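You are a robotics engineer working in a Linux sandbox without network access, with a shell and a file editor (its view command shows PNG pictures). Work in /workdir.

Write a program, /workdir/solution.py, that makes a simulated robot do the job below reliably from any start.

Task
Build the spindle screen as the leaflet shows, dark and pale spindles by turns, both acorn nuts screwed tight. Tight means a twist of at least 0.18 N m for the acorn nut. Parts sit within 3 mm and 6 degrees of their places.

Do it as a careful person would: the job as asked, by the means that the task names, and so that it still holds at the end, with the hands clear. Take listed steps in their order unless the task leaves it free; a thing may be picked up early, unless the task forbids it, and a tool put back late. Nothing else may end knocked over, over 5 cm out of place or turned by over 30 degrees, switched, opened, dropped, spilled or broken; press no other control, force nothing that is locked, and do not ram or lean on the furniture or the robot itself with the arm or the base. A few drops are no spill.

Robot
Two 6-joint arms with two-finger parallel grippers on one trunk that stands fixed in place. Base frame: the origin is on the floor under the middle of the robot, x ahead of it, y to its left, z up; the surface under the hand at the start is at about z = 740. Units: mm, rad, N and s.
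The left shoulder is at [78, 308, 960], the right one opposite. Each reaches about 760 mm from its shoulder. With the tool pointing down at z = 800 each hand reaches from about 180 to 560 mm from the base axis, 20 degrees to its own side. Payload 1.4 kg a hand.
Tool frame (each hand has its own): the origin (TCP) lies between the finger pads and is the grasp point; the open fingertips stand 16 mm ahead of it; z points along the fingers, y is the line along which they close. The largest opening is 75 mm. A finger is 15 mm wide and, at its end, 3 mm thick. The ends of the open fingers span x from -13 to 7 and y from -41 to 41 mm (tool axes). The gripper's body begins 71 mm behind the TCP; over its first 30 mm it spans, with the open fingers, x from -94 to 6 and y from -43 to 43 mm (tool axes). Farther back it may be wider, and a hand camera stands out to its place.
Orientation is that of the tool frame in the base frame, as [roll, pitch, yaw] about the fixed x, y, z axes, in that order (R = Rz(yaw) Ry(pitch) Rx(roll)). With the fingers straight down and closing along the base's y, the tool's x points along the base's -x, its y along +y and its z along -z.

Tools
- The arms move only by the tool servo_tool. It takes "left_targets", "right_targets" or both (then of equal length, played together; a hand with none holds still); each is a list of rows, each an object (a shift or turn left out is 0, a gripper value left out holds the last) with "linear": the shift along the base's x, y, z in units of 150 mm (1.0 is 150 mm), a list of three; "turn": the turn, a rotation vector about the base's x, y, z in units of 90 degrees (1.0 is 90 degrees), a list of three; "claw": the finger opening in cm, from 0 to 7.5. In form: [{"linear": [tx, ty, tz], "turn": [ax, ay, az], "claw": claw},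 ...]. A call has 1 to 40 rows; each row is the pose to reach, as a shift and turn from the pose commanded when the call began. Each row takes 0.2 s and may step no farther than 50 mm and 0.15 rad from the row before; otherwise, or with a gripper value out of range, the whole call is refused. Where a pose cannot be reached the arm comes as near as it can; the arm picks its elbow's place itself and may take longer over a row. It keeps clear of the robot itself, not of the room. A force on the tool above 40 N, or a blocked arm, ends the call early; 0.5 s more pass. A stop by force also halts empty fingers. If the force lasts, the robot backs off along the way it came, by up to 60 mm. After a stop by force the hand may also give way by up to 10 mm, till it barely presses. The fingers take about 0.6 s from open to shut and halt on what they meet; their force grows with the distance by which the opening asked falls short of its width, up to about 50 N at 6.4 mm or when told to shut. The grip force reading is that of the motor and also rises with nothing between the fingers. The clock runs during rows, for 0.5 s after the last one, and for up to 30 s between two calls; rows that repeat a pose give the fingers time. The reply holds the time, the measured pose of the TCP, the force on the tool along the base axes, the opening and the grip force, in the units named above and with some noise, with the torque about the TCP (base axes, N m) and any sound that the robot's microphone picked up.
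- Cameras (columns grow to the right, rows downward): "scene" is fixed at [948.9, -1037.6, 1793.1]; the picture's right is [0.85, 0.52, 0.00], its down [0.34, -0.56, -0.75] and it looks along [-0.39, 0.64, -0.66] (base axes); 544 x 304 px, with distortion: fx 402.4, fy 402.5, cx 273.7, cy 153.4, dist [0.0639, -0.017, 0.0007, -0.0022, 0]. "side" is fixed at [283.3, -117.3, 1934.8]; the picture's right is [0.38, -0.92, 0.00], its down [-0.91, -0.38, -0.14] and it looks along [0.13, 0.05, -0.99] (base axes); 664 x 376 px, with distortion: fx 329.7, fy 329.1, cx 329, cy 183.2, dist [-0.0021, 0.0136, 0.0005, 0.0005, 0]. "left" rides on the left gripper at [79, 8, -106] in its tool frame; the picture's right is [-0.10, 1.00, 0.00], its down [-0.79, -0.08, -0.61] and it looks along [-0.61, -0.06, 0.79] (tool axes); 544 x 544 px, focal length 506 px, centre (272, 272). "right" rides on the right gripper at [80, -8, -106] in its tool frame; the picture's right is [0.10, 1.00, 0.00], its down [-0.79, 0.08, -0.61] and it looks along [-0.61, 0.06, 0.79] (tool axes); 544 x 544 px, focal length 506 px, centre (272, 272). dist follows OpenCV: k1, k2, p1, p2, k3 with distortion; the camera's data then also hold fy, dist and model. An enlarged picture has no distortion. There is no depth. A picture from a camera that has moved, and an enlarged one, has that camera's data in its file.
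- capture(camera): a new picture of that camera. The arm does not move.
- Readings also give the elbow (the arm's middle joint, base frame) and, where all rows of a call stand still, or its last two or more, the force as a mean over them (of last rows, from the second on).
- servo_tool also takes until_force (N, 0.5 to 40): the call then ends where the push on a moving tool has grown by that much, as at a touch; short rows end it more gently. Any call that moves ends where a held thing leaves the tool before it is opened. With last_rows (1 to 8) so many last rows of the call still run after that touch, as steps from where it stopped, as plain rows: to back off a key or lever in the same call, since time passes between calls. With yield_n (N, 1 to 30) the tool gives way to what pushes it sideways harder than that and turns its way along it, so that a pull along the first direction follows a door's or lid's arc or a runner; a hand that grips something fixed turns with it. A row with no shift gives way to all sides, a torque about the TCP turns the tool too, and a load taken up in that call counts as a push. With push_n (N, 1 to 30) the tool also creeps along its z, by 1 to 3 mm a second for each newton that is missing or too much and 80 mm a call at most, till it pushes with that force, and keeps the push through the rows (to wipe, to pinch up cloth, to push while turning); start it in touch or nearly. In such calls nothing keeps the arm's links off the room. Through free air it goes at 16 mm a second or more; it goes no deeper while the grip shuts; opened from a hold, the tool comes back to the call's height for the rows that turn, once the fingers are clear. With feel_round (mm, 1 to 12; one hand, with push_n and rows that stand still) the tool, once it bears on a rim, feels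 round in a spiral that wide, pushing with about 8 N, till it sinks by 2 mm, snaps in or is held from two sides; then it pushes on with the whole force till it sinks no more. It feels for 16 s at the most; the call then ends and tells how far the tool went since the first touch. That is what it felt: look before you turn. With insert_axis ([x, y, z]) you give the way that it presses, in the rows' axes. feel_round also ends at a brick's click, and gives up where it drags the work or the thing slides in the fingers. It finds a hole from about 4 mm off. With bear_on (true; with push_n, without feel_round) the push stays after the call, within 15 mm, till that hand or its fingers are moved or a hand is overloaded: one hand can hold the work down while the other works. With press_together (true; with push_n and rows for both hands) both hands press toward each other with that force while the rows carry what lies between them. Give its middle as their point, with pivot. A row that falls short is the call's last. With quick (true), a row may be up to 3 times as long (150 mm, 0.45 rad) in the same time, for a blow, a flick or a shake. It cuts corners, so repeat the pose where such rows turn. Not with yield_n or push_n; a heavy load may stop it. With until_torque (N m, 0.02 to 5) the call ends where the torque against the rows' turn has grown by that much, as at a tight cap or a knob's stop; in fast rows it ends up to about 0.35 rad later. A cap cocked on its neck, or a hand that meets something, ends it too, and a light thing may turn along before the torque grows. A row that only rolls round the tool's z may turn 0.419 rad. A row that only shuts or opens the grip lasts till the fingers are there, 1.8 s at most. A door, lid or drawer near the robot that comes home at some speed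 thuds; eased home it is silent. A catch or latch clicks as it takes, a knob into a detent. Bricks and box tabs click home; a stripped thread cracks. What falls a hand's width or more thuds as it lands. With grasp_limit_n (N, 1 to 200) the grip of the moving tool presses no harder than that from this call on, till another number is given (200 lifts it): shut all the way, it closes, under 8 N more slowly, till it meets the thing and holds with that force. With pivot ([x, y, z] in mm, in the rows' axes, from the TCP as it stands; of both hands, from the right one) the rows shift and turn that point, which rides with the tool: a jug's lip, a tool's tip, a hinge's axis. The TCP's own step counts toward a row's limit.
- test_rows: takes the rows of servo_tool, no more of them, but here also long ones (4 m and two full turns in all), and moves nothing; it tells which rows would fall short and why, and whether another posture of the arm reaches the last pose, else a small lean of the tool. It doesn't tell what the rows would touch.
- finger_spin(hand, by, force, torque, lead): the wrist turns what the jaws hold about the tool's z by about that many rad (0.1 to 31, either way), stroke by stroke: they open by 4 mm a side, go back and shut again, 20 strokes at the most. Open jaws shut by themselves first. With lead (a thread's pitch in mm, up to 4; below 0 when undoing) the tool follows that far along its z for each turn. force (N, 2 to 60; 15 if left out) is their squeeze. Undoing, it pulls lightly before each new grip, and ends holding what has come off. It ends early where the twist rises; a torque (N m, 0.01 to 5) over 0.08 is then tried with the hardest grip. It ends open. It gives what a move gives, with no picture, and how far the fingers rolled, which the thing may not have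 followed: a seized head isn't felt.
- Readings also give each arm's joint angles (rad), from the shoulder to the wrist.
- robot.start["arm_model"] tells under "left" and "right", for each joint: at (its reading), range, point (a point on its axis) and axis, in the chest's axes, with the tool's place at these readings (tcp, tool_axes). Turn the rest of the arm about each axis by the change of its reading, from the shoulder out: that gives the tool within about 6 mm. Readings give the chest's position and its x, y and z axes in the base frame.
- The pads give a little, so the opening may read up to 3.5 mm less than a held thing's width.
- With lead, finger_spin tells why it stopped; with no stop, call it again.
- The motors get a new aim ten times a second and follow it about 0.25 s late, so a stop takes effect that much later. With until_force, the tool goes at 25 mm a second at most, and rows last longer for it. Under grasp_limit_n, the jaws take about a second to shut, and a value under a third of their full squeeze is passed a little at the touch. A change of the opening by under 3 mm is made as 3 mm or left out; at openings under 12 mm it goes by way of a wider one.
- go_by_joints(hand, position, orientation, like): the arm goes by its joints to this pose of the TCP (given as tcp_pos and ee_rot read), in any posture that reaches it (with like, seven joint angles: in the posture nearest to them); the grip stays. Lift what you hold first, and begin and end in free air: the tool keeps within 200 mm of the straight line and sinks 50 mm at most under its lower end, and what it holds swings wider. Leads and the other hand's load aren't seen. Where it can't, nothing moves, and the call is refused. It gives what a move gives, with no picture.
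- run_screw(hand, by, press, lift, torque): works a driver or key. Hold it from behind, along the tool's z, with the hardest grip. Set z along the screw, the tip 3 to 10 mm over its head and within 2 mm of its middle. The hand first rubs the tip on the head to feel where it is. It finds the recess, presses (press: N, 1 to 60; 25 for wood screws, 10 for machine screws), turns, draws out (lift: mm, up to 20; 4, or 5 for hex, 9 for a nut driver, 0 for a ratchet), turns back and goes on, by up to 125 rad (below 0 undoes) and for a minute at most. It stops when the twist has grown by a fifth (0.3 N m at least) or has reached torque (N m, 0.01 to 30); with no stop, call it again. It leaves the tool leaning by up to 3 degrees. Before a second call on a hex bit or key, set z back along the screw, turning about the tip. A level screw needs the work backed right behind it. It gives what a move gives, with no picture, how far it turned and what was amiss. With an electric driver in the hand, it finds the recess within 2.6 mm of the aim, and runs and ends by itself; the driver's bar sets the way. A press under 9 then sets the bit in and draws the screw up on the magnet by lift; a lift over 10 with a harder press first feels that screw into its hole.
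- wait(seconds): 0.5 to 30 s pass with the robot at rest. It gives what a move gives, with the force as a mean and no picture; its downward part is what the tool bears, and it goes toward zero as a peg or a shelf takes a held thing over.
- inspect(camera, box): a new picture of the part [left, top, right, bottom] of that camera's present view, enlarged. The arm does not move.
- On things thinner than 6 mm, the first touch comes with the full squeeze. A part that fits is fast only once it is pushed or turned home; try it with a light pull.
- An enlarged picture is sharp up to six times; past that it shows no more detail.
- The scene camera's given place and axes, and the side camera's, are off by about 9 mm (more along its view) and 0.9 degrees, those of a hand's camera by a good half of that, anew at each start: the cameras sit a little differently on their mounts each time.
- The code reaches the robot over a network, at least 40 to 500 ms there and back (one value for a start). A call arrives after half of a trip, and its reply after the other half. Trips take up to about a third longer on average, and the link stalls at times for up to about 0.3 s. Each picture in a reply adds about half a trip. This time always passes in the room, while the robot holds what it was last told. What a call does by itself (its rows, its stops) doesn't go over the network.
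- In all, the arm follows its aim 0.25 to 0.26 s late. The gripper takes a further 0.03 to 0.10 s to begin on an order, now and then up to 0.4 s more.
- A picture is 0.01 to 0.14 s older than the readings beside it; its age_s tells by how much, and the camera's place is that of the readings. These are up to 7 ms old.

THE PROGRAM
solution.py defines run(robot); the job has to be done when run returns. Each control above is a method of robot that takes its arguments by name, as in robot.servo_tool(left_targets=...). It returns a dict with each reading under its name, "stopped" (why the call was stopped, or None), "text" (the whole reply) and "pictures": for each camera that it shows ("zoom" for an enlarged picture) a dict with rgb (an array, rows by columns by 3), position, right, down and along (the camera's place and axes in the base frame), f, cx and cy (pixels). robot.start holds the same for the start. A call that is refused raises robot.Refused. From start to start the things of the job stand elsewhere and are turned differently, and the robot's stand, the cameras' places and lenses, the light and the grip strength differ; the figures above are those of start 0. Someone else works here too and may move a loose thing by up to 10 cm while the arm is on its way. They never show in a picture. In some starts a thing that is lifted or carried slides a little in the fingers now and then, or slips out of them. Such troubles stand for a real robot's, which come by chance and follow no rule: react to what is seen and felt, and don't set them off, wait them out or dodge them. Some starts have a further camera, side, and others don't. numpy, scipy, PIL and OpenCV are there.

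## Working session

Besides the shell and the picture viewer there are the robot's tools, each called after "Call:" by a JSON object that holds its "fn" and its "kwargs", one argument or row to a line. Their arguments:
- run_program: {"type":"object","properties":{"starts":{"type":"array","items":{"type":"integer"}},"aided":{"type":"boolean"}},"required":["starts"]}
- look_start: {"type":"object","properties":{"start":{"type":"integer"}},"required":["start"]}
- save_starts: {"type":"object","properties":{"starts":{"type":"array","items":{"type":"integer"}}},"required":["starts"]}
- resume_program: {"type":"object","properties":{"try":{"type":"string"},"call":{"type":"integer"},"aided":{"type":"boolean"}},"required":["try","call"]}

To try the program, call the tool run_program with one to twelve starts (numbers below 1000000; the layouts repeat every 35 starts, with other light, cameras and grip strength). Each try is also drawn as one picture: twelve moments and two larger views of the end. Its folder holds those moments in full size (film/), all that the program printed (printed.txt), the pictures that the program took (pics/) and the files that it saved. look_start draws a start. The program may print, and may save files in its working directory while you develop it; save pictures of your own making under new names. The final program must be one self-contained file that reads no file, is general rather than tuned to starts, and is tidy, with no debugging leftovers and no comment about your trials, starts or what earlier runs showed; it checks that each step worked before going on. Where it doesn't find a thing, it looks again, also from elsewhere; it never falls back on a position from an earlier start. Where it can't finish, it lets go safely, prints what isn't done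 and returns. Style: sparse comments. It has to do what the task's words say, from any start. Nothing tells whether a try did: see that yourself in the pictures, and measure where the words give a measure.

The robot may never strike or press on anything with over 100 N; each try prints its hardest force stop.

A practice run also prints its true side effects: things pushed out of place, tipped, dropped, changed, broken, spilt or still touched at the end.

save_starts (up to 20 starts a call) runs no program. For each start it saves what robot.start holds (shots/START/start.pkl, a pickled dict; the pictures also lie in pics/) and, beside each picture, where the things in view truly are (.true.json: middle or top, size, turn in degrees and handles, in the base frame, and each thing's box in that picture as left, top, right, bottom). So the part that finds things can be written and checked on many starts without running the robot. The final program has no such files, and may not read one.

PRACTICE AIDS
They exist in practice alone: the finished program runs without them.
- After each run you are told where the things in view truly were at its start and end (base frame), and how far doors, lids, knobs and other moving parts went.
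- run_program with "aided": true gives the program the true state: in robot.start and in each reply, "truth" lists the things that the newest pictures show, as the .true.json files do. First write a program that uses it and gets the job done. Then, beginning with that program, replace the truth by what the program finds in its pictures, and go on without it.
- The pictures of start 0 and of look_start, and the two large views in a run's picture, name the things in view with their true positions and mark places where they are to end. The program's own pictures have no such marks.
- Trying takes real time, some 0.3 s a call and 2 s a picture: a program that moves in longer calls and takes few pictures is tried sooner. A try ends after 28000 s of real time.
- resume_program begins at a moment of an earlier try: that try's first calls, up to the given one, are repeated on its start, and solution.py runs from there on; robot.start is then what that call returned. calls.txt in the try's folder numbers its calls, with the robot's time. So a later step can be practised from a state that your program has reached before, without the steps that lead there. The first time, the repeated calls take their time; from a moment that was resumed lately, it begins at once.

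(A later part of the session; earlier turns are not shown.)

```bash
cd /workdir; cat dev/src/1_base.py dev/src/2_arm.py
```

```text
"""Builds the spindle screen.

One Kalman filter holds the poses of the parts and the errors of arms and cameras. Pictures
correct it by fitting the parts' outlines; every move is planned and checked against it.
"""
import itertools
from contextlib import suppress
from functools import partial

import cv2
import numpy as np
from numpy.linalg import inv, norm
from scipy.spatial import ConvexHull, cKDTree
from scipy.spatial.transform import Rotation

TABLE = 740.0
UP = np.array([0.0, 0.0, 1.0])
DEG = np.pi / 180

# Sizes of the kit, in mm. Each part's frame lies under its middle, with x along its length.
HOLES = 42.0 * np.arange(-3, 4)
ROD_X, ROD_TOP = 168.0, 207.0
PLINTH_TOP, RAIL_HEIGHT = 34.0, 22.0
LOWER_LEVEL, UPPER_LEVEL = 92.0, 172.0
THREAD_START, PITCH, NUT_HOME = 201.0, 1.25, UPPER_LEVEL + RAIL_HEIGHT
NUT_OPENING, TIGHT = 45.0, 0.18
PIN, SPINDLE_LENGTH = 10.0, 78.0
SLOTS = [(x, -27.5) for x in (-75, -25, 25, 75)] + [(x, 27.5) for x in (-50, 0, 50)]
SPINDLE_END = [(2.4, 0), (4, 3), (4, 10), (7.5, 10), (7.5, 14), (5, 17.5)]
SPINDLE_HALF = {
    "dark": SPINDLE_END + [(5.6, 23), (7.5, 27), (5.1, 29.6), (9.1, 34), (9.8, 39)],
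    "pale": SPINDLE_END + [(8, 21), (9, 26), (7.7, 30.8), (4.8, 35), (8, 37), (8, 39)],
}
ROD_PROFILE = [(5, PLINTH_TOP), (5, 191), (4, 193), (4, 205.5), (3, ROD_TOP)]
NUT_PROFILE = [(10.5, 0), (12.4, 2), (13.1, 5), (13.5, 14), (10.6, 24.5), (5, 30), (0.3, 35.6)]


class Trouble(Exception):
    """A step that could not be done, and the part that should be looked at again."""

    def __init__(self, message, suspect=None):
        super().__init__(message)
        self.suspect = suspect


# ---------------------------------------------------------------- geometry

def unit(v):
    return v / (norm(v, axis=-1, keepdims=True) + 1e-12)


def rot(vector):
    return cv2.Rodrigues(np.array(vector, float))[0]


def rotvec(R):
    return Rotation.from_matrix(R).as_rotvec()


def pose(p=(0, 0, 0), R=np.eye(3)):
    T = np.eye(4)
    T[:3, :3], T[:3, 3] = R, p
    return T


def flat(x, y, yaw, z=TABLE):
    return pose((x, y, z), rot(yaw * UP))


def raised(T, height):
    return pose(height * UP) @ T


def apply(T, X):
    return np.asarray(X, float) @ T[..., :3, :3].swapaxes(-1, -2) + (T[:3, 3] if T.ndim == 2 else T[:, None, :3, 3])


def difference(A, B):
    """The shift and the turn that take pose A to pose B."""
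    return np.r_[B[:3, 3] - A[:3, 3], rotvec(B[:3, :3] @ A[:3, :3].T)]


def shifted(T, change):
    return pose(T[:3, 3] + change[:3], rot(change[3:]) @ T[:3, :3])


def way(A, B):
    change = difference(A, B)
    return max(norm(change[:3]), 200 * norm(change[3:]))


def between(A, B, count):
    change = difference(A, B)
    return [shifted(A, change * (k + 1) / count) for k in range(count)]


def line(A, B, step=20.0):
    return between(A, B, int(way(A, B) / step) + 1)


def backed(T, distance):
    return T @ pose((0, 0, -distance))


def wrap(angle, period=2 * np.pi):
    return (angle + period / 2) % period - period / 2


def yaw_of(T):
    return np.arctan2(T[1, 0], T[0, 0])


def tilt_of(T):
    return np.arccos(np.clip(T[2, 2], -1, 1))


def tool_pose(p, heading, lean):
    """Fingers down and the camera looking along heading; lean swings the fingers that way."""
    return pose(p, rot(heading * UP) @ rot((0, -lean, 0)) @ np.diag([-1.0, 1.0, -1.0]))


def corners(lo, hi):
    return np.array(list(itertools.product(*zip(lo, hi))), float)


# A shape gives its outline from an eye as points, directions and outward normals, tells which
# points it hides, how far points are from it, and stands in for itself as a cloud of balls.

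class Hull:
    def __init__(self, points, lines=()):
        self.points, self.lines = np.array(points, float), lines
        planes = ConvexHull(self.points).equations
        self.planes = planes[np.unique(planes.round(4), axis=0, return_index=True)[1]]

    def outline(self, eye, step):
        found = []
        for a, b, first, last, count in self.lines:
            a, b = self.points[a], self.points[b]
            X = a + np.linspace(first, last, count)[:, None] * (b - a)
            D = np.tile(unit(b - a), (count, 1))
            N = unit(np.cross(D, X - eye))
            found.append((X, D, N * np.sign(N @ (a - self.points.mean(0)))[:, None]))
        return found

    def heights(self, X):
        return X @ self.planes[:, :3].T + self.planes[:, 3]

    def distance(self, X):
        return self.heights(X).max(-1)

    def hides(self, X, eye, skin=0.05):
        a, b = self.heights(X) + skin, self.heights(eye) + skin
        t = a / np.where(np.abs(a - b) < 1e-9, 1e-9, a - b)
        enter, leave = np.where(a > 0, t, 0).max(1), np.where(b > 0, t, 1).min(1)
        return (enter < leave) & ~((a > 0) & (b > 0)).any(1)


class Box(Hull):
    def __init__(self, lo, hi, bevel=0.0):
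        super().__init__(corners(lo, hi))
        self.lo, self.hi, self.bevel = np.array(lo, float), np.array(hi, float), bevel

    def outline(self, eye, step):
        lo, hi, found = self.lo + self.bevel, self.hi - self.bevel, []
        for a, sb, sc in itertools.product(range(3), (-1, 1), (-1, 1)):
            b, c = (a + 1) % 3, (a + 2) % 3
            p = np.zeros(3)
            p[b], p[c] = (hi if sb > 0 else lo)[b], (hi if sc > 0 else lo)[c]
            faces = int(sb * (eye[b] - p[b]) > 0) + int(sc * (eye[c] - p[c]) > 0)
            if faces == 1 or (faces == 2 and not self.bevel):
                t = np.arange(lo[a] + step / 2, hi[a], step)
                D = np.tile(np.eye(3)[a], (len(t), 1))
                X = p + t[:, None] * D
                N = unit(np.cross(D, X - eye))
                N *= np.sign(N[:, b] * sb + N[:, c] * sc + 1e-9)[:, None]
                found.append((X + self.bevel * N, D, N))
        return found

    def hides(self, X, eye):
        return super().hides(X, eye, 0.3 * self.bevel + 0.05)

    def balls(self):
        x, y = (np.linspace(a, b, int((b - a) / 14) + 2) for a, b in zip(self.lo[:2], self.hi[:2]))
        return np.array([(a, b, self.hi[2], 0) for a in x for b in y])


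class Rim:
    def __init__(self, at, radius):
        self.at, self.radius = np.array(at, float), radius

    def outline(self, eye, step):
        if eye[2] - self.at[2] < 0.2 * norm(eye - self.at) or step > 2.5 * self.radius:
            return []
        a = np.arange(16) * np.pi / 8
        N = np.c_[np.cos(a), np.sin(a), 0 * a]
        return [(self.at + self.radius * N, np.cross(UP, N), N)]


class Lathe:
    def __init__(self, profile, at=(0, 0, 0)):
        self.r, self.z = np.array(profile, float).T
        self.at = np.array(at, float)
        self.levels = np.unique(np.r_[np.arange(self.z[0], self.z[-1]), self.z])
        self.radii = np.maximum(*(np.interp(self.levels + d, self.z, self.r) for d in (-1e-3, 1e-3)))
        self.points = self.at + np.array([(r * np.cos(a), r * np.sin(a), z)
                                          for r, z in profile for a in np.arange(8) * np.pi / 4])

    def outline(self, eye, step):
        e = eye - self.at
        r, z = np.r_[0, self.r, 0], np.r_[self.z[0], self.z, self.z[-1]]
        dr, dz = np.diff(r), np.diff(z)
        length = np.hypot(dr, dz) + 1e-9
        nr, nz = dz / length, -dr / length
        # Each cone face is in view within this angle of the eye's bearing.
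        cosine = (nr * r[:-1] - nz * (e[2] - z[:-1])) / (np.maximum(nr, 1e-6) * (np.hypot(*e[:2]) + 1e-9))
        span = np.arccos(np.clip(cosine, -1, 1))
        rows = []
        for k in range(len(dr)):
            if abs(cosine[k]) < 1 and length[k] > 0.8:
                n = int(np.ceil(length[k] / (step if length[k] > 30 else 0.5 * step)))
                rows += [(r[k] + t * dr[k], z[k] + t * dz[k], span[k], nr[k], nz[k], 0)
                         for t in (np.arange(n) + 0.5) / n]
            if k and dr[k - 1] * dz[k] > dz[k - 1] * dr[k]:
                n = int(abs(span[k] - span[k - 1]) * r[k] / (0.5 * step) + 0.5)
                rows += [(r[k], z[k], span[k - 1] + t * (span[k] - span[k - 1]), nr[k] + nr[k - 1], nz[k] + nz[k - 1], 1)
                         for t in (np.arange(n) + 0.5) / max(n, 1)]
        if not rows:
            return []
        r, z, span, nr, nz, ring = np.tile(rows, (2, 1)).T
        bearing = np.arctan2(e[1], e[0]) + span * np.repeat([1, -1], len(rows))
        c, s = np.cos(bearing), np.sin(bearing)
        X = np.c_[r * c, r * s, z] + self.at
        D = np.where(ring[:, None] > 0, np.c_[-s, c, 0 * c], np.c_[-nz * c, -nz * s, nr])
        N = unit(np.cross(D, X - eye))
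        N *= np.sign((N * np.c_[nr * c, nr * s, nz]).sum(1))[:, None]
        beside = X + 0.5 * N
        free = ~self.hides(beside + 100 * unit(beside - eye), eye)
        return [(X[free], D[free], N[free])]

    def distance(self, X):
        X = X - self.at
        beyond = np.maximum(self.z[0] - X[..., 2], X[..., 2] - self.z[-1])
        return np.maximum(np.hypot(X[..., 0], X[..., 1]) - np.interp(X[..., 2], self.levels, self.radii), beyond)

    def hides(self, X, eye):
        P, d = X - self.at, eye - X
        t = np.clip(-(P[:, :2] * d[:, :2]).sum(1) / ((d[:, :2] ** 2).sum(1) + 1e-9), 0, 1)
        nearest = P + t[:, None] * d
        gap = np.hypot(nearest[:, 0], nearest[:, 1])
        hidden = gap < np.interp(nearest[:, 2], self.levels, self.radii, 0, 0)
        k = np.flatnonzero((gap < self.r.max()) & ~hidden)
        P, d = P[k], d[k]
        t = (self.levels - P[:, 2:]) / np.where(np.abs(d[:, 2:]) < 1e-6, 1e-6, d[:, 2:])
        inside = np.hypot(P[:, :1] + t * d[:, :1], P[:, 1:2] + t * d[:, 1:2]) < self.radii
        hidden[k] = (inside & (t > 0) & (t < 1)).any(1)
        return hidden

    def balls(self):
        z = np.arange(self.z[-1] - 3, self.z[0], -6.0)
        return np.c_[self.at + np.outer(z, UP), np.interp(z, self.levels, self.radii)]


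# ---------------------------------------------------------------- what is known, and how well

class Belief:
    """Joint Gaussian over small errors of all frames."""

    def __init__(self):
        self.frames, self.P = [], np.zeros((0, 0))

    def add(self, frame, count):
        self.frames.append(frame)
        self.P = np.pad(self.P, (0, count))
        return np.arange(len(self.P) - count, len(self.P))

    def nudge(self, delta):
        for frame in self.frames:
            if delta[frame.slots].any():
                frame.nudge(delta[frame.slots])

    def posterior(self, information):
        P = np.linalg.solve(np.eye(len(self.P)) + self.P @ information, self.P)
        return (P + P.T) / 2

    def save(self):
        return self.P.copy(), [dict(vars(frame)) for frame in self.frames]

    def restore(self, saved):
        self.P = saved[0].copy()
        for frame, values in zip(self.frames, saved[1]):
            vars(frame).update(values)


def spread(across, up, tilt, turn):
    """Standard deviations of a pose, from mm and degrees."""
    return np.array([across, across, up, tilt * DEG, tilt * DEG, turn * DEG])


class Frame:
    def __init__(self, belief, parent, T, sd):
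        self.belief, self.slots = belief, belief.add(self, len(sd))
        self.place(parent, T, sd)

    def place(self, parent, T, sd):
        self.parent, self.T = parent, T
        self.belief.P[self.slots], self.belief.P[:, self.slots] = 0, 0
        self.loosen(sd)

    def attach(self, parent):
        """Hands the frame to a new parent as it stands, with what is known of it."""
        A = self.twists() - (0 if parent is None else parent.twists())
        self.parent, self.T = parent, self.world() if parent is None else inv(parent.world()) @ self.world()
        J = np.eye(len(self.belief.P))
        J[self.slots] = np.linalg.solve(self.own_twists(), A)
        self.belief.P = J @ self.belief.P @ J.T

    def loosen(self, sd):
        self.belief.P[self.slots, self.slots] += np.square(sd)

    def nudge(self, delta):
        self.T = self.T @ pose(delta[:3], rot(delta[3:]))

    def world(self):
        return self.T if self.parent is None else self.parent.world() @ self.T

    def own_twists(self):
        W = self.world()
        axes = W[:3, :3].T
        return np.block([[axes, 0 * axes], [np.cross(W[:3, 3], axes), axes]]).T

    def twists(self):
        """How each error moves this frame: a point X goes by v + w x X, with (v, w) a column."""
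        A = np.zeros((6, len(self.belief.P))) if self.parent is None else self.parent.twists()
        A[:, self.slots] = self.own_twists()
        return A

    def doubt(self, other, point):
        """Largest standard deviation of one of this frame's points, relative to another frame."""
        A = self.twists() - other.twists()
        A = A[:3] + np.cross(A[3:].T, apply(self.world(), point)).T
        return np.sqrt(np.linalg.eigvalsh(A @ self.belief.P @ A.T)[-1])


class Body(Frame):
    def __init__(self, belief, name, solids, rims=(), patches=()):
        super().__init__(belief, None, pose(), np.zeros(6))
        self.name, self.solids, self.rims, self.patches = name, solids, list(rims), patches
        self.known = False
        self.points = np.vstack([solid.points for solid in solids])
        self.balls = np.vstack([solid.balls() for solid in solids if not type(solid) is Hull] or [np.zeros((0, 4))])

    def put(self, parent, T, sd):
        self.place(parent, T, sd)
        self.known = True

    def present(self):
        return self.known and (not isinstance(self.parent, Body) or self.parent.present())

    def root(self):
        return self.parent.root() if isinstance(self.parent, Body) else self

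    def at(self, *point):
        return apply(self.world(), point or (0, 0, 0))

    def cloud(self, T=None):
        return np.c_[apply(self.world() if T is None else T, self.balls[:, :3]), self.balls[:, 3]]


class Trunk:
    """The robot's platform and shoulders."""

    def __init__(self, front):
        self.platform = Box((-300, -432, 795), (front, 432, 859))
        self.solids = [self.platform] + [Lathe([(42, 859), (42, 1010)], (60, y, 0)) for y in (-300, 300)]
        rim = [(front, y) for y in range(-432, 433, 9)] + [(x, y) for x in range(0, front, 9) for y in (-432, 432)]
        self.cloud = np.array([(x, y, z, 0) for x, y in rim for z in (795, 859)] +
                              [(60, y, z, 42) for y in (-300, 300) for z in range(870, 1000, 20)], float)


# With a margin for what the cameras don't know of its place, and as the robot's own guard has it.
TRUNK, GUARD = Trunk(170), Trunk(162)


def make_plinth(belief):
    solids = [Box((-200, -50, 0), (200, 50, 20), 4), Box((-190, -26, 20), (190, 26, PLINTH_TOP))]
    rods = [Lathe(ROD_PROFILE, (x, 0, 0)) for x in (-ROD_X, ROD_X)]
    return Body(belief, "plinth", solids + rods, [Rim((x, 0, PLINTH_TOP), 4.2) for x in HOLES],
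                [("red", np.vstack([solid.points for solid in solids]))])


def make_rail(belief, inlaid):
    rims = [Rim((x, 0, RAIL_HEIGHT), 5.9 if inlaid else 5.7) for x in (-ROD_X, ROD_X)]
    if inlaid:
        bar, slab = Box((-185, -13, 0), (185, 13, 13)), Box((-190, -17, 13), (190, 17, RAIL_HEIGHT))
        inlay = corners((-145, -10, RAIL_HEIGHT), (145, 10, RAIL_HEIGHT))
        return Body(belief, "inlaid rail", [slab, bar], rims,
                    [("red", np.vstack([bar.points, slab.points])), ("bright", inlay)])
    bar = Box((-185, -13, 0), (185, 13, RAIL_HEIGHT))
    rims += [Rim((x, 0, RAIL_HEIGHT), 4.5) for x in HOLES]
    return Body(belief, "pierced rail", [bar], rims, [("red", bar.points)])


def make_rack(belief, shade):
    block = Box((-98, -50, 0), (98, 50, 20))
    return Body(belief, shade + " rack", [block], [], [("yellow", block.points)])


def make_spindle(belief, shade):
    half = SPINDLE_HALF[shade]
    profile = half + [(r, SPINDLE_LENGTH - z) for r, z in half[-2::-1]]
    return Body(belief, shade + " spindle", [Lathe(profile)])


def make_nut(belief):
    acorn = Lathe(NUT_PROFILE)
    return Body(belief, "nut", [acorn], [], [("yellow", acorn.points)])


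# ---------------------------------------------------------------- arms

# From each joint to the next, the joints' axes and their ranges.
LINKS = np.array([(0, 0, 0), (20, 0, 0), (0, 0, 264), (-60, 0, 245), (0, 0, 74), (0, 0, 0), (44, 0, 166.4)])
AXES = np.eye(3)[[2, 1, 1, 1, 0, 2]]
LOWEST = np.array([-2.5, -1.53, 0.03, -1.536, -1.53, -2.06])
HIGHEST = np.array([2.5, 2.05, 3.04, 1.536, 1.53, 2.06])

# One finger, with y counted from its pad, and the edges of it that the hand's camera sees.
FINGER = np.array([(6.19, 0, 16), (6.65, 2.74, 16.94), (6.64, 7.65, -11.1), (6.6, 24.59, -51.69),
                   (-17.03, 0, 2.18), (-4.4, 0, 16), (-57.28, 2.75, -42.03), (6.19, 0, -58), (-70, 0, -58),
                   (-70, 25, -58), (6.6, 25, -58), (-4.4, 2.74, 16.5)])
FINGER_EDGES = [(1, 2, 0.15, 0.85, 8), (2, 3, 0.1, 0.7, 12), (0, 1, 0.3, 0.7, 2), (5, 4, 0.3, 0.8, 3), (4, 6, 0.1, 0.9, 12)]
PALM = Box((-94, -46, -101), (7, 46, -57))
HAND_BALLS = np.array([(-44, 0, z, 33) for z in (-115, -140, -166)] + [(x, 0, -116, 12) for x in range(0, 71, 14)])


class Joints(Frame):
    """The arm's chain; its errors are offsets of the joints and their give under gravity."""

    def __init__(self, belief, base):
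        super().__init__(belief, base, pose(), DEG * np.array([0.3, 0.5, 0.7, 3, 0.7, 1.5, 0.04, 0.08, 0.2, 0.25]))
        self.errors = DEG * np.array([0, 0, 0, 0, 0, 0, 0.04, 0.1, 0.4, 0.5])
        self.q, self.load = np.zeros(6), 0.0

    @staticmethod
    def chain(q):
        """The six joints' frames and the tool's, along the first axis."""
        turns = Rotation.from_rotvec((q[..., None] * AXES).reshape(-1, 3)).as_matrix()
        frames = np.tile(np.eye(4), q.shape[:-1] + (7, 1, 1))
        frames[..., :3, 3], frames[..., :6, :3, :3] = LINKS, turns.reshape(q.shape + (3, 3))
        return np.array(list(itertools.accumulate(np.moveaxis(frames, -3, 0), np.matmul)))

    @staticmethod
    def solve(T):
        """Joint angles for tool poses, how many mm of stretch are to spare, and balls round the links."""
        R = T[..., :3, :3]
        wrist = T[..., :3, 3] - R @ LINKS[6]
        swing = np.arctan2(wrist[..., 1], wrist[..., 0])
        c, s = np.cos(swing)[..., None], np.sin(swing)[..., None]
        radial, across = c * R[..., 0, :] + s * R[..., 1, :], c * R[..., 1, :] - s * R[..., 0, :]
        pitch = np.arctan2(radial[..., 2], R[..., 2, 2]) % (2 * np.pi)
        r = np.hypot(wrist[..., 0], wrist[..., 1]) - LINKS[1, 0] - LINKS[4, 2] * np.sin(pitch)
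        z = wrist[..., 2] - LINKS[4, 2] * np.cos(pitch)
        upper, fore = LINKS[2, 2], norm(LINKS[3])
        bend = np.arccos(np.clip((r * r + z * z - upper ** 2 - fore ** 2) / (2 * upper * fore), -1, 1))
        shoulder = np.arctan2(r, z) - np.arctan2(fore * np.sin(bend), upper + fore * np.cos(bend))
        elbow = bend - np.arctan2(LINKS[3, 0], LINKS[3, 2])
        q = np.stack([swing, shoulder, elbow, pitch - shoulder - elbow, -np.arcsin(np.clip(across[..., 2], -1, 1)),
                      np.arctan2(across[..., 0], across[..., 1])], -1)
        top = upper * np.stack([np.sin(shoulder), np.cos(shoulder)])
        end = np.stack([r, z])
        motor = end + LINKS[4, 2] * np.stack([np.sin(pitch), np.cos(pitch)]) - 62 * np.stack([np.cos(pitch), -np.sin(pitch)])
        spots = [t * top for t in (0.2, 0.4, 0.6, 0.8)] + [top + t * (end - top) for t in np.linspace(0, 1, 7)] + [motor]
        out, up = np.moveaxis(np.array(spots), 0, -1)
        out = out + LINKS[1, 0]
        return q, upper + fore - np.hypot(r, z), np.stack([out * c, out * s, up, np.full_like(up, 40)], -1)

    def error_map(self, q):
        F = self.chain(q)
        p = F[:, :3, 3]
        weights = [(1, (p[1] + p[2]) / 2, 12), (2, (p[2] + p[3]) / 2, 12), (3, p[4], 4),
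                   (5, apply(F[6], (-45, 0, -100)), 10), (5, p[6], self.load)]
        M = np.eye(6, 10)
        for j in range(1, 5):
            moment = sum(np.cross(at - p[j], -newtons * UP) for link, at, newtons in weights if link >= j)
            M[j, 5 + j] = moment @ F[j, :3, :3] @ AXES[j] / 1000
        return M

    def nudge(self, delta):
        self.errors = self.errors + delta
        self.T = self.chain(self.q + self.map @ self.errors)[6]

    def follow(self, q):
        self.q, self.map = q, self.error_map(q)
        self.nudge(0)

    def own_twists(self):
        F = self.parent.world() @ self.chain(self.q + self.map @ self.errors)[:6]
        axes = np.einsum("jab,jb->ja", F[:, :3, :3], AXES)
        return np.c_[np.cross(F[:, :3, 3], axes), axes].T @ self.map


class Arm(Frame):
    """The true tool frame. Its own error is what the chain's model misses; that fades as it moves."""

    WANDER = spread(0.5, 0.5, 0.12, 0.15)

    def __init__(self, belief, name, start):
        self.name, self.side = name, 1 if name == "left" else -1
        points = np.array(start["arm_model"][name]["point"]) + start["chest position"]
        self.foot = pose((points[0, 0], points[0, 1], points[1, 2]))
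        self.base = Frame(belief, None, self.foot, [15, 4, 6, 0.2 * DEG, 0.8 * DEG, 0.2 * DEG])
        self.joints = Joints(belief, self.base)
        super().__init__(belief, self.joints, pose(), self.WANDER)
        self.reading, self.opening, self.held, self.calibrated = None, None, None, False
        self.update(start)
        self.command, self.lag, self.free_twists = self.reading, np.zeros(6), [0.1]
        self.mount = inv(self.reading) @ camera_pose(start["pictures"][name])
        self.camera = Frame(belief, self, self.mount, spread(4, 4, 0.5, 0.5))
        self.balls = np.vstack([HAND_BALLS, np.r_[apply(self.mount, (0, 0, -14)), 18]])

    def update(self, reply):
        opening = reply[self.name + "_opening"]
        if opening != self.opening:
            self.opening, self.fingers = opening, fingers_at(opening)
        self.force, self.twist = np.array(reply[self.name + "_wrist_force"]), reply[self.name + "_moment"][2]
        self.squeeze = reply[self.name + "_gripper_force"]
        R = Rotation.from_euler("xyz", reply[self.name + "_ee_rot"]).as_matrix()
        self.read(pose(reply[self.name + "_tcp_pos"], R))

    def read(self, T):
        if self.reading is not None:
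            keep = np.exp(-way(self.reading, T) / 25)
            self.T = pose(keep * self.T[:3, 3], rot(keep * rotvec(self.T[:3, :3])))
            self.belief.P[self.slots] *= keep
            self.belief.P[:, self.slots] *= keep
            self.loosen(self.WANDER * np.sqrt(1 - keep ** 2))
        self.reading = T
        self.joints.follow(Joints.solve(inv(self.foot) @ T)[0])

    def reading_for(self, T):
        """What the readings say when the tool is truly at T."""
        q = self.posture(T @ inv(self.T))
        errors = self.joints.error_map(q.reshape(-1, 6).mean(0)) @ self.joints.errors
        return self.foot @ Joints.chain(q - errors)[6]

    def reach(self, T):
        """About how many mm the poses lie inside the arm's reach, and the links' balls there."""
        q, spare, balls = Joints.solve(inv(self.base.T) @ T)
        q = q - self.joints.map @ self.joints.errors
        balls[..., :3] = apply(self.base.T, balls[..., :3])
        return np.minimum(spare - 4, 200 * np.minimum(q - LOWEST, HIGHEST - q).min(-1)), balls

    def posture(self, T):
        return Joints.solve(inv(self.base.T) @ T)[0]

    def sweep(self, a, b):
        """Tool poses along a straight way through joint space."""
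        probes = self.base.T @ Joints.chain(np.linspace(a, b, 5))[6]
        count = int(max(map(way, probes, probes[1:])) / 5) + 2
        return list(self.base.T @ Joints.chain(np.linspace(a, b, count)[1:])[6])

    def bearing(self, p):
        return np.arctan2(p[1] - self.foot[1, 3], p[0] - self.foot[0, 3])

    def hand_balls(self, poses):
        return np.dstack([apply(poses, self.balls[:, :3]), np.tile(self.balls[:, 3], (len(poses), 1))])

    def link_balls(self, T, margin=0.0):
        return np.vstack([self.reach(T)[1] + (0, 0, 0, margin), self.hand_balls(T[None])[0]])

    def cloud(self):
        ends = np.vstack([PALM.points] + [finger.points for finger in self.fingers])
        return np.vstack([self.link_balls(self.world(), 28), np.c_[apply(self.world(), ends), np.full(len(ends), 20)]])


def fingers_at(opening):
    """Each finger as two convex pieces, tip and root."""
    pieces = []
    for side in (1, -1):
        points = (FINGER + (0, opening / 2, 0)) * (1, side, 1)
        knee = np.array([(-29, side * opening / 2, -11.1), (-29, side * (opening / 2 + 7.65), -11.1),
                         (6.19, side * opening / 2, -11.1), points[2]])
        pieces += [Hull(np.vstack([points[[0, 1, 4, 5, 11]], knee])), Hull(np.vstack([points[[3, 6, 7, 8, 9, 10]], knee]))]
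    return pieces


def camera_pose(picture):
    u, _, v = np.linalg.svd(np.array([picture["right"], picture["down"], picture["along"]], float).T)
    return pose(picture["position"], u @ v)
```

```bash
cd /workdir; cat dev/src/3_vision.py dev/src/4_world.py
```

```text
# ---------------------------------------------------------------- pictures

class View:
    """A picture together with the frame of the camera that took it."""

    def __init__(self, name, picture, camera):
        self.name, self.camera, self.rgb = name, camera, picture["rgb"]
        self.f, self.centre = picture["f"], np.array([picture["cx"], picture["cy"]])
        self.size = np.array(self.rgb.shape[1::-1])
        self.light = cv2.GaussianBlur((self.rgb.astype(np.float32) / 255) ** 2.2, (0, 0), 0.7)
        self.maps, self.colours = {}, None

    def eye(self):
        return self.camera.world()[:3, 3]

    def project(self, X):
        C = apply(inv(self.camera.world()), X)
        depth = np.maximum(C[..., 2], 1e-3)
        return C[..., :2] / depth[..., None] * self.f + self.centre, depth

    def covers(self, X, border=4):
        u, depth = self.project(X)
        return (depth > 20) & (u > border).all(-1) & (u < self.size - border).all(-1)

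    def flow(self, X):
        """Pixel motion of points for a twist of their body."""
        u, depth = self.project(X)
        J = np.concatenate([np.tile(self.f * np.eye(2), (len(X), 1, 1)), (self.centre - u)[:, :, None]], 2)
        J = J / depth[:, None, None] @ self.camera.world()[:3, :3].T
        return np.concatenate([J, np.cross(X[:, None], J)], 2)

    def edges(self, u, normal, width):
        """Offset along the normal to the likeliest edge near each pixel, and that edge's strength."""
        reach = int(2 * width.max() + 1)
        k = np.arange(-reach - 0.5, reach + 0.75, 0.5)
        line = 0
        for aside in (-1.2, 0, 1.2):
            xy = (u - 0.5 + aside * normal[:, ::-1] * (-1, 1))[:, None] + k[:, None] * normal[:, None]
            line = line + cv2.remap(self.light, xy.astype(np.float32), None, cv2.INTER_CUBIC,
                                    borderMode=cv2.BORDER_REPLICATE) / 3
        level = 1.8 * (np.maximum(line, 0).mean((1, 2)) + 0.004) ** 0.55
        G, k = contrast(line[:, 2:] - line[:, :-2]) / level[:, None], k[1:-1]
        peak = np.zeros(G.shape, bool)
        peak[:, 1:-1] = (G[:, 1:-1] >= G[:, 2:]) & (G[:, 1:-1] > G[:, :-2])
        merit = peak * G / (G + 0.02) * np.exp(-0.5 * (k / width[:, None]) ** 2)
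        i, j = np.arange(len(u)), np.clip(merit.argmax(1), 1, len(k) - 2)
        a, b, c = G[i, j - 1], G[i, j], G[i, j + 1]
        return k[j] + 0.5 * np.clip(0.5 * (a - c) / (a - 2 * b + c - 1e-9), -1, 1), peak[i, j] * b

    def edge_maps(self, blur):
        """For eight directions, how much each pixel looks like an edge across that direction."""
        if blur not in self.maps:
            image = cv2.GaussianBlur(self.light, (0, 0), 0.8) ** 0.35
            gx, gy = (cv2.Sobel(image, cv2.CV_32F, a, 1 - a) / 8 for a in (1, 0))
            G = np.array([contrast(float(np.cos(a)) * gx + float(np.sin(a)) * gy) for a in np.arange(8) * np.pi / 8])
            G = G / (G + 0.02)
            self.maps[blur] = np.array([np.pad(cv2.GaussianBlur(g, (0, 0), blur), 1) for g in G - 0.8 * np.roll(G, 4, 0)])
        return self.maps[blur]

    def tints(self, X):
        """Log red/green, log green/blue and brightness where a grid of points shows."""
        image = cv2.GaussianBlur(self.rgb.astype(np.float32), (0, 0), 0.7) + 4
        u = np.clip(self.project(X)[0] - 0.5, -9, 9999).astype(np.float32)
        r, g, b = cv2.split(cv2.remap(image, u, None, cv2.INTER_LINEAR, borderMode=cv2.BORDER_REPLICATE))
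        return np.log(r / g), np.log(g / b), g


def contrast(change):
    grey = change.mean(-1)
    return np.sqrt(grey ** 2 + 6 * ((change - grey[..., None]) ** 2).mean(-1))


class Grid:
    """Cells over the table top, as seen from above."""

    CELL = 3.0
    ORIGIN = np.array([90.0, -720.0])
    SHAPE = (270, 480)

    @classmethod
    def points(cls, height):
        xy = np.moveaxis(np.indices(cls.SHAPE), 0, -1) * cls.CELL + cls.ORIGIN
        return np.dstack([xy, np.full(cls.SHAPE, TABLE + height)])

    @classmethod
    def cells(cls, X):
        return np.round((X[..., :2] - cls.ORIGIN) / cls.CELL).astype(int)

    @staticmethod
    def fill(image, cells, value=1):
        return cv2.fillConvexPoly(image, cv2.convexHull(np.int32(cells[:, ::-1])), value)

    @classmethod
    def cover(cls, shapes):
        mask = np.zeros(cls.SHAPE, np.uint8)
        for points in shapes:
            cls.fill(mask, cls.cells(points))
        return mask > 0

    @classmethod
    def distance(cls, mask):
        return cls.CELL * np.minimum(cv2.distanceTransform(np.uint8(mask == 0), cv2.DIST_L2, 5), 999)

    @classmethod
    def grown(cls, mask, mm):
        return cls.distance(mask) <= mm

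    @classmethod
    def read(cls, image, X):
        return image[tuple(np.moveaxis(np.clip(cls.cells(X), 0, np.subtract(cls.SHAPE, 1)), -1, 0))]


class Vision:
    GOOD = 0.42
    LEVEL = 11.0

    def __init__(self, belief, arms, bodies):
        self.belief, self.arms, self.bodies = belief, arms, bodies
        self.random = np.random.default_rng(0)
        self.table_tint = {}

    def hidden(self, view, X, bodies=()):
        eye = view.eye()
        hidden = TRUNK.platform.hides(X, eye)
        for frame, solids in [(b, b.solids) for b in bodies] + [(a, a.fingers + [PALM]) for a in self.arms]:
            back = inv(frame.world())
            local, local_eye = apply(back, X), apply(back, eye)
            for solid in solids:
                hidden |= solid.hides(local, local_eye)
        depth = norm(X - eye, axis=1)
        ray = (X - eye) / depth[:, None]
        for arm in self.arms:
            for ball in arm.link_balls(arm.world()) if view.camera.parent is not arm else ():
                along = ray @ (ball[:3] - eye)
                hidden |= (along > 0) & (along < depth) & (((ball[:3] - eye) ** 2).sum() - along ** 2 < (ball[3] + 8) ** 2)
        return hidden

    def outlines(self, view, bodies, screened=True):
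        """For each body in view: points of its outline in its own frame, and their normals in the picture."""
        eye, rows, near = view.eye(), [], []
        for body in self.bodies if screened else bodies:
            W = body.world()
            if not body.present() or not view.covers(apply(W, np.vstack([body.points, body.balls[:, :3]])), -150).any():
                continue
            near.append(body)
            step = np.clip(10 * norm(W[:3, 3] - eye) / view.f, 3, 14)
            for shape in body.solids + body.rims if body in bodies else ():
                for X, D, N in shape.outline(apply(inv(W), eye), step):
                    rows.append(np.c_[X, apply(W, X), D @ W[:3, :3].T, N @ W[:3, :3].T, np.full(len(X), len(near) - 1)])
        rows = np.vstack(rows + [np.zeros((0, 13))])
        rows = rows[view.covers(rows[:, 3:6])]
        if screened and len(rows):
            X = rows[:, 3:6]
            rows = rows[~self.hidden(view, X + 0.4 * rows[:, 9:12] + 0.5 * unit(eye - X), near)]
        along = view.project(rows[:, 3:6] + 0.1 * rows[:, 6:9])[0] - view.project(rows[:, 3:6])[0]
        normal = unit(along[:, ::-1] * (1, -1))
        return {body: (rows[k, :3], normal[k]) for i, body in enumerate(near) if (k := rows[:, 12] == i).sum() >= 6}

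    def align(self, view, outlines, P):
        """Random search over the few ways in which these outlines may be far off, as P has it."""
        X = np.vstack([apply(body.world(), local) for body, (local, _) in outlines.items()])
        normal = np.vstack([n for _, n in outlines.values()])
        owner = np.repeat(np.arange(len(outlines)), [len(n) for _, n in outlines.values()])
        k = self.random.permutation(len(X))[:300]
        A = np.array([body.twists() - view.camera.twists() for body in outlines])
        G = (view.flow(X[k]) @ A[owner[k]]).reshape(2 * len(k), -1)
        variance, modes = np.linalg.eigh(G @ P @ G.T) if len(k) < 60 else self.main_modes(G, P)
        keep = np.flatnonzero(variance > 1.8 ** 2 * len(k))[::-1][:6]
        if not len(keep):
            return np.zeros(len(P)), P
        modes, size = modes[:, keep], np.sqrt(variance[keep])
        pixels = size / np.sqrt(len(k))
        u = view.project(X[k])[0]
        direction = np.round(np.arctan2(normal[k, 1], normal[k, 0]) / (np.pi / 8)).astype(int) % 8
        z = 1.3 * self.random.normal(size=(int(np.clip(30 * np.prod(pixels / 1.5), 300, 9000)), len(keep)))
        for blur, stride in ((3.0, 3.0), (3.0, 2.0), (1.2, 1.2), (1.2, 0.6), (1.2, 0.0)):
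            v = np.clip(u + (z @ (modes * size).T).reshape(len(z), -1, 2) + 1, 0, view.size + 1).astype(int)
            merit = view.edge_maps(blur)[direction, v[..., 1], v[..., 0]].mean(1) - 0.002 * (z * z).sum(1)
            best = z[np.argsort(-merit)[:25]]
            z = np.vstack([best, np.repeat(best, 40, 0) + self.random.normal(size=(1000, len(keep))) * stride / pixels])
        gain = P @ G.T @ modes / size
        return gain @ best[0], P - gain * (1 - (1.5 / pixels) ** 2) @ gain.T

    @staticmethod
    def main_modes(G, P):
        Q, R = np.linalg.qr(G)
        variance, modes = np.linalg.eigh(R @ P @ R.T)
        return variance, Q @ modes

    def fit(self, view, bodies, first_guess=None, screened=True):
        """Fits the bodies' outlines to the picture. Gives each one's match, and the surprise in it."""
        belief = self.belief
        moved, P = np.zeros(len(belief.P)), belief.P if first_guess is None else first_guess
        outlines = self.outlines(view, bodies, screened)
        standing = [body for body in outlines if not any(body.parent is arm for arm in self.arms)]
        for group in [standing, standing] + [[body] for body in outlines]:
            if any(self.blur(view, body, outlines[body][0], P) > 3 for body in group if body in outlines):
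                delta, narrowed = self.align(view, {body: outlines[body] for body in group if body in outlines}, P)
                belief.nudge(delta)
                moved = moved + delta
                P = narrowed + (0.02 * P if group is standing else 0)
                if group is standing:
                    outlines = self.outlines(view, bodies, screened)
        match, surprise = {}, 0.0
        for k, width in enumerate((4, 3, 2.2, 1.6, 1.2, 1, 1)):
            if k in (0, 4):
                outlines = self.outlines(view, bodies, screened)
            information, pull, match = np.zeros(P.shape), np.zeros(len(P)), {}
            for body, (local, normal) in outlines.items():
                X, A = apply(body.world(), local), body.twists() - view.camera.twists()
                u, depth = view.project(X)
                rough = np.hypot(0.8, 0.12 * view.f / depth)
                offset, strength = view.edges(u, normal, np.hypot(width, 0.5 * rough))
                weight = strength / (strength + 0.02) / (1 + (offset / (0.55 * width)) ** 2) / rough ** 2
                weight *= min(1.0, 80 / len(X)) / width
                H = np.einsum("ni,nij->nj", normal, view.flow(X))
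                normal_matrix = H.T @ (weight[:, None] * H)
                information += A.T @ normal_matrix @ A
                pull += A.T @ (H.T @ (weight * offset) + normal_matrix @ A @ moved)
                match[body] = np.mean((np.abs(offset) < rough) * np.clip(strength / 0.015 - 0.4, 0, 1)), len(X)
            P = belief.posterior(information)
            belief.nudge(P @ pull - moved)
            moved = P @ pull
            surprise = moved @ (pull - information @ moved)
        belief.P = P
        return match, surprise

    @staticmethod
    def blur(view, body, local, P):
        H = view.flow(apply(body.world(), local[::4])).reshape(-1, 6)
        A = body.twists() - view.camera.twists()
        return np.sqrt(2 * np.mean((H @ (A @ P @ A.T) * H).sum(1)))

    def colours(self, view):
        """What each cell of the table looks like, as masks."""
        if view.colours is None or way(view.colours[0], view.camera.world()) > 2:
            view.colours = view.camera.world(), self.classify(view)
        return view.colours[1]

    def classify(self, view):
        X = Grid.points(self.LEVEL)
        seen = view.covers(X, 1)
        seen[seen] = ~self.hidden(view, X[seen])
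        a, b, level = view.tints(X)
        if view.name not in self.table_tint:
            k = seen & (X[..., 0] > 250) & (level > 45)
            counts, *bins = np.histogram2d(a[k], b[k], 70, [(-0.7, 0.7)] * 2)
            i, j = np.unravel_index(cv2.GaussianBlur(counts, (0, 0), 1).argmax(), counts.shape)
            k &= np.hypot(a - bins[0][i] - 0.01, b - bins[1][j] - 0.01) < 0.06
            self.table_tint[view.name] = [np.median(c[k]) for c in (a, b, level)]
        a0, b0, level0 = self.table_tint[view.name]
        a, b = a - a0, b - b0
        table = seen & (np.abs(a + b) < 0.2) & (np.abs(a - b) < 0.2)
        red = seen & (a > 0.36) & (a > 0.2 + 0.42 * b)
        yellow = seen & ~red & (b > 0.42) & (a > 0.15)
        bright = seen & ~(table | red | yellow) & (level > 0.4 * level0)
        return {"table": table, "red": red, "yellow": yellow, "bright": bright}

    def shadow(self, view, X):
        """Where points seem to lie on the level that the search looks at."""
        eye = view.eye()
        return eye + (X - eye) * ((TABLE + self.LEVEL - eye[2]) / np.minimum(X[:, 2] - eye[2], -20))[:, None]

    def search(self, view, colours, body, top, near=None):
        """Best place of a standing body by colour: its merit, its pose, and how sure that is."""
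        X = Grid.points(0)
        allowed = Grid.grown(top, 6) if near is None else norm(X - near[:3, 3], axis=2) < 135
        taken = Grid.cover(self.shadow(view, apply(other.world(), solid.points))
                           for other in self.bodies if other is not body and other.present() for solid in other.solids)
        taken = Grid.grown(taken, 3) & ~colours["table"]
        free = ~taken & Grid.grown(top, 25)
        red, yellow, bright = (np.float32(colours[name] & free) for name in ("red", "yellow", "bright"))
        table, seen = np.float32(colours["table"]), np.float32(sum(colours.values()) > 0)
        likeness = {"red": red - 0.5 * yellow - 0.5 * bright, "yellow": yellow + 0.3 * red - 0.3 * bright,
                    "bright": bright + 0.5 * (yellow - red)}
        layers = [likeness[name] - table - 0.5 * seen * ~free for name, _ in body.patches]
        layers.append(table - red - yellow + 0.5 * seen * ~free * (1 - table))
        hits = np.argwhere((likeness[body.patches[0][0]] > 0.5) & Grid.grown(allowed, np.abs(body.points).max()))
        if len(hits) < 12:
            return 0.0, pose(), np.zeros(3)
        half = int(np.hypot(*body.points[:, :2].max(0)) / Grid.CELL) + 18
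        lo, hi = np.maximum(hits.min(0) - half // 2, 0), hits.max(0) + half // 2
        crop = np.s_[lo[0]:hi[0], lo[1]:hi[1]]
        middle = X[tuple(np.median(hits, 0).astype(int))][:2] if near is None else near[:2, 3]
        round_body = isinstance(body.solids[0], Lathe)
        yaws = np.arange(0, 180, 2.5) * DEG if near is None else yaw_of(near) + np.arange(-45, 46, 2.5) * DEG
        yaws = yaws[:1] if round_body else yaws
        merits = []
        for yaw in yaws:
            stencil = np.zeros((2 * half + 1,) * 2, np.uint8)
            for k, (_, points) in enumerate(body.patches):
                shape = self.shadow(view, apply(flat(*middle, yaw), points))[:, :2] - middle
                Grid.fill(stencil, np.round(shape / Grid.CELL) + half, k + 1)
            core = stencil * ~Grid.grown(stencil == 0, 4)
            parts = [core == k + 1 for k in range(len(body.patches))] + [Grid.grown(stencil, 14) & ~Grid.grown(stencil, 4)]
            shares = [0.55 / len(body.patches)] * len(body.patches) + [0.45]
            merit = 0
            for layer, part, share in zip(layers, parts, shares):
                fits, shown = (cv2.filter2D(np.float32(image[crop]), -1, np.float32(part / max(part.sum(), 1)),
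                                            borderType=cv2.BORDER_CONSTANT) for image in (layer, seen))
                merit = merit + share * fits * (0.7 / np.maximum(shown, 0.35) + 0.3)
            merits.append(merit)
        merits = np.where(allowed[crop], merits, -1)
        k, i, j = np.nonzero(merits >= merits.max() - 0.015)
        close = np.c_[X[crop][i, j, :2], yaws[k]]
        best = close[merits[k, i, j].argmax()]
        T = flat(*best)
        off = np.c_[(close[:, :2] - best[:2]) @ T[:2, :2], wrap(close[:, 2] - best[2], np.pi)]
        off = off[np.hypot(off[:, 0], off[:, 1]) < np.abs(body.points).max()]
        return merits.max(), T, np.hypot(np.sqrt((off ** 2).mean(0)), (4, 4, 1.5 * DEG))


class World(Vision):
    """The kit's parts, and how pictures find and follow them."""

    STANDING = spread(40, 0.05, 0.03, 10)
    SEATED = spread(0.25, 0.3, 1.0, 0)

    def __init__(self, start):
        belief = Belief()
        arms = [Arm(belief, name, start) for name in ("left", "right")]
        self.cameras = {name: Frame(belief, None, camera_pose(picture), spread(8, 14, 0.8, 0.8))
                        for name, picture in start["pictures"].items() if name in ("scene", "side")}
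        self.plinth, self.pierced, self.inlaid = make_plinth(belief), make_rail(belief, False), make_rail(belief, True)
        self.racks = {shade: make_rack(belief, shade) for shade in SPINDLE_HALF}
        self.nuts = [make_nut(belief) for _ in range(2)]
        self.loose = [self.plinth, self.inlaid, self.pierced, *self.racks.values(), *self.nuts]
        self.spindles = []
        for (shade, rack), (x, y) in itertools.product(self.racks.items(), SLOTS):
            self.spindles.append(make_spindle(belief, shade))
            self.spindles[-1].put(rack, pose((x, y, PIN)), self.SEATED)
        super().__init__(belief, arms, self.loose + self.spindles)
        self.bare = np.zeros(Grid.SHAPE, bool)

    def riders(self, body):
        return [other for other in self.bodies if other.parent is body and other.known]

    def family(self, body):
        return [body] + [kin for rider in self.riders(body) for kin in self.family(rider)]

    def pooled(self, match, body):
        """The match of a body together with all that stands on it, and how many points that rests on."""
        rows = np.array([match[kin] for kin in self.family(body) if kin in match] + [(0, 1e-6)])
        return np.average(rows[:, 0], weights=np.minimum(rows[:, 1], 60)), rows[:, 1].sum()

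    def calibrate_camera(self, arm, view):
        """Places a hand's camera by the fingers that it sees."""
        hulls = [Hull((FINGER + (0, arm.opening / 2, 0)) * (1, side, 1), FINGER_EDGES) for side in (1, -1)]
        fingers = Body(self.belief, "fingers", hulls)
        fingers.put(arm, pose(), np.zeros(6))
        saved = self.belief.save()
        if self.fit(view, [fingers], screened=False)[0].get(fingers, (0,))[0] < self.GOOD:
            self.belief.restore(saved)
            return False
        return True

    def study(self, view):
        """Updates the belief from a picture. Gives, for each body in view, whether it was there."""
        belief = self.belief
        for body in self.bodies:
            if body.present():
                body.loosen(spread(0.05, 0, 0, 0.02) if body.parent is None else
                            spread(0.15, 0.15, 0.2, 0.1) if body.parent in self.arms else spread(0.02, 0.02, 0.1, 0))
        saved = belief.save()
        match, surprise = self.fit(view, self.bodies)
        poor = [body for body, (merit, _) in match.items() if merit < self.GOOD]
        if not poor and surprise < 45:
            return dict.fromkeys(match, True)
        belief.restore(saved)
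        if surprise >= 45:
            for body in match:
                body.loosen(spread(3, 0, 0, 0.7) if body.parent is None else
                            spread(1.5, 1.5, 2, 1) if body.parent in self.arms else spread(0.2, 1, 1.5, 0))
            if view.camera.parent is not None:
                view.camera.parent.loosen(2 * Arm.WANDER)
        gone = [body for body in self.loose + self.spindles if body.parent is None and body.known
                and self.pooled(match, body)[0] < self.GOOD and self.pooled(match, body)[1] > 1]
        rest = [body for body in match if body not in poor and body.root() not in gone]
        there = dict.fromkeys(match, False)
        there.update(self.verdicts(self.fit(view, rest)[0]))
        for body in gone:
            if self.pooled(match, body)[1] >= 12:
                there.update(self.refit(view, body, spread(4, 0, 0, 1.2)) or self.find(view, body, body.T))
        for body in poor:
            if body.parent is None:
                there[body] |= body not in gone
            elif not there[body] and (body.root() not in gone or there.get(body.root())):
                there.update(self.refit(view, body, spread(4, 5, 8, 3) if body.parent in self.arms else spread(0.3, 3, 2, 0)))
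        for rack in self.racks.values():
            seen = [there[spindle] for spindle in self.riders(rack) if spindle in there]
            if there.get(rack) and len(seen) > 2 and np.mean(seen) < 0.5:
                there.update(self.find(view, rack, rack.T))
        return there

    def verdicts(self, match):
        return {body: merit >= self.GOOD for body, (merit, _) in match.items()}

    def refit(self, view, body, sd):
        saved = self.belief.save()
        body.loosen(sd)
        match = self.fit(view, self.family(body))[0]
        if self.pooled(match, body)[0] >= self.GOOD + 0.15:
            return {**self.verdicts(match), body: True}
        self.belief.restore(saved)
        return {}

    def table_top(self, colours=None):
        """The table's outline, as far as it has been seen."""
        bare = np.uint8(self.bare if colours is None else self.bare | colours["table"])
        _, labels, stats, _ = cv2.connectedComponentsWithStats(cv2.morphologyEx(bare, cv2.MORPH_OPEN, np.ones((15, 15))))
        area = np.r_[0, stats[1:, cv2.CC_STAT_AREA]]
        cells = np.argwhere((area > 0.15 * area.max())[labels])
        return Grid.fill(np.zeros(Grid.SHAPE, np.uint8), cells) > 0 if len(cells) else bare > 0

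    def find(self, view, body, near=None):
        """Looks for a standing body, anywhere or around its last place. Gives what was then matched."""
        saved, best = self.belief.save(), (self.GOOD + 0.08, None, {})
        body.known = False
        colours = self.colours(view)
        merit, T, sd = self.search(view, colours, body, self.table_top(colours), near)
        is_rack = body in self.racks.values()
        # With nothing else to mistake it for, a poorer likeness will do.
        unmistakable = near is not None or body is self.inlaid or sum(not other.known for other in self.loose) == 1
        likely = merit > (0.43 if unmistakable else 0.6) and sd[0] < 15
        if is_rack and likely and near is None and all(len(self.riders(rack)) == 7 for rack in self.racks.values()):
            body = self.racks[self.shade_at(view, colours, T)]
        if likely and not body.known:
            for turn in (0, np.pi) if is_rack or self.riders(body) else (0,):
                self.belief.restore(saved)
                body.put(None, T @ flat(0, 0, turn, 0), self.STANDING)
                B = np.linalg.solve(body.own_twists(), body.twists() - view.camera.twists())[[0, 1, 5]]
                start = self.belief.posterior(B.T / sd ** 2 @ B)
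                match = self.fit(view, self.family(body), start)[0]
                if body in match and match[body][0] >= self.GOOD:
                    worth = 0.5 * match[body][0] + 0.5 * np.mean([m for m, _ in match.values()])
                    worth += 0.03 * np.cos(yaw_of(body.T) - yaw_of(saved[1][self.belief.frames.index(body)]["T"]))
                    if worth > best[0]:
                        best = worth, self.belief.save(), self.verdicts(match)
        self.belief.restore(best[1] or saved)
        return best[2]

    def shade_at(self, view, colours, T):
        """A rack with dark spindles shows patches of dark brown."""
        cells = Grid.cover([apply(T, corners((-95, -47, 0), (95, 47, 0)))])
        level = view.tints(Grid.points(self.LEVEL))[2]
        dark = colours["red"] & (level < 0.6 * np.median(level[cells & colours["yellow"]]))
        return "dark" if dark[cells].mean() > 0.05 else "pale"

    def explore(self, view):
        """Studies a picture, and searches all of it for the parts that are still missing."""
        there = self.study(view)
        for body in self.loose + list(self.racks.values()):
            if not body.known:
                there.update(self.find(view, body))
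        self.bare |= self.colours(view)["table"]
        return there
```

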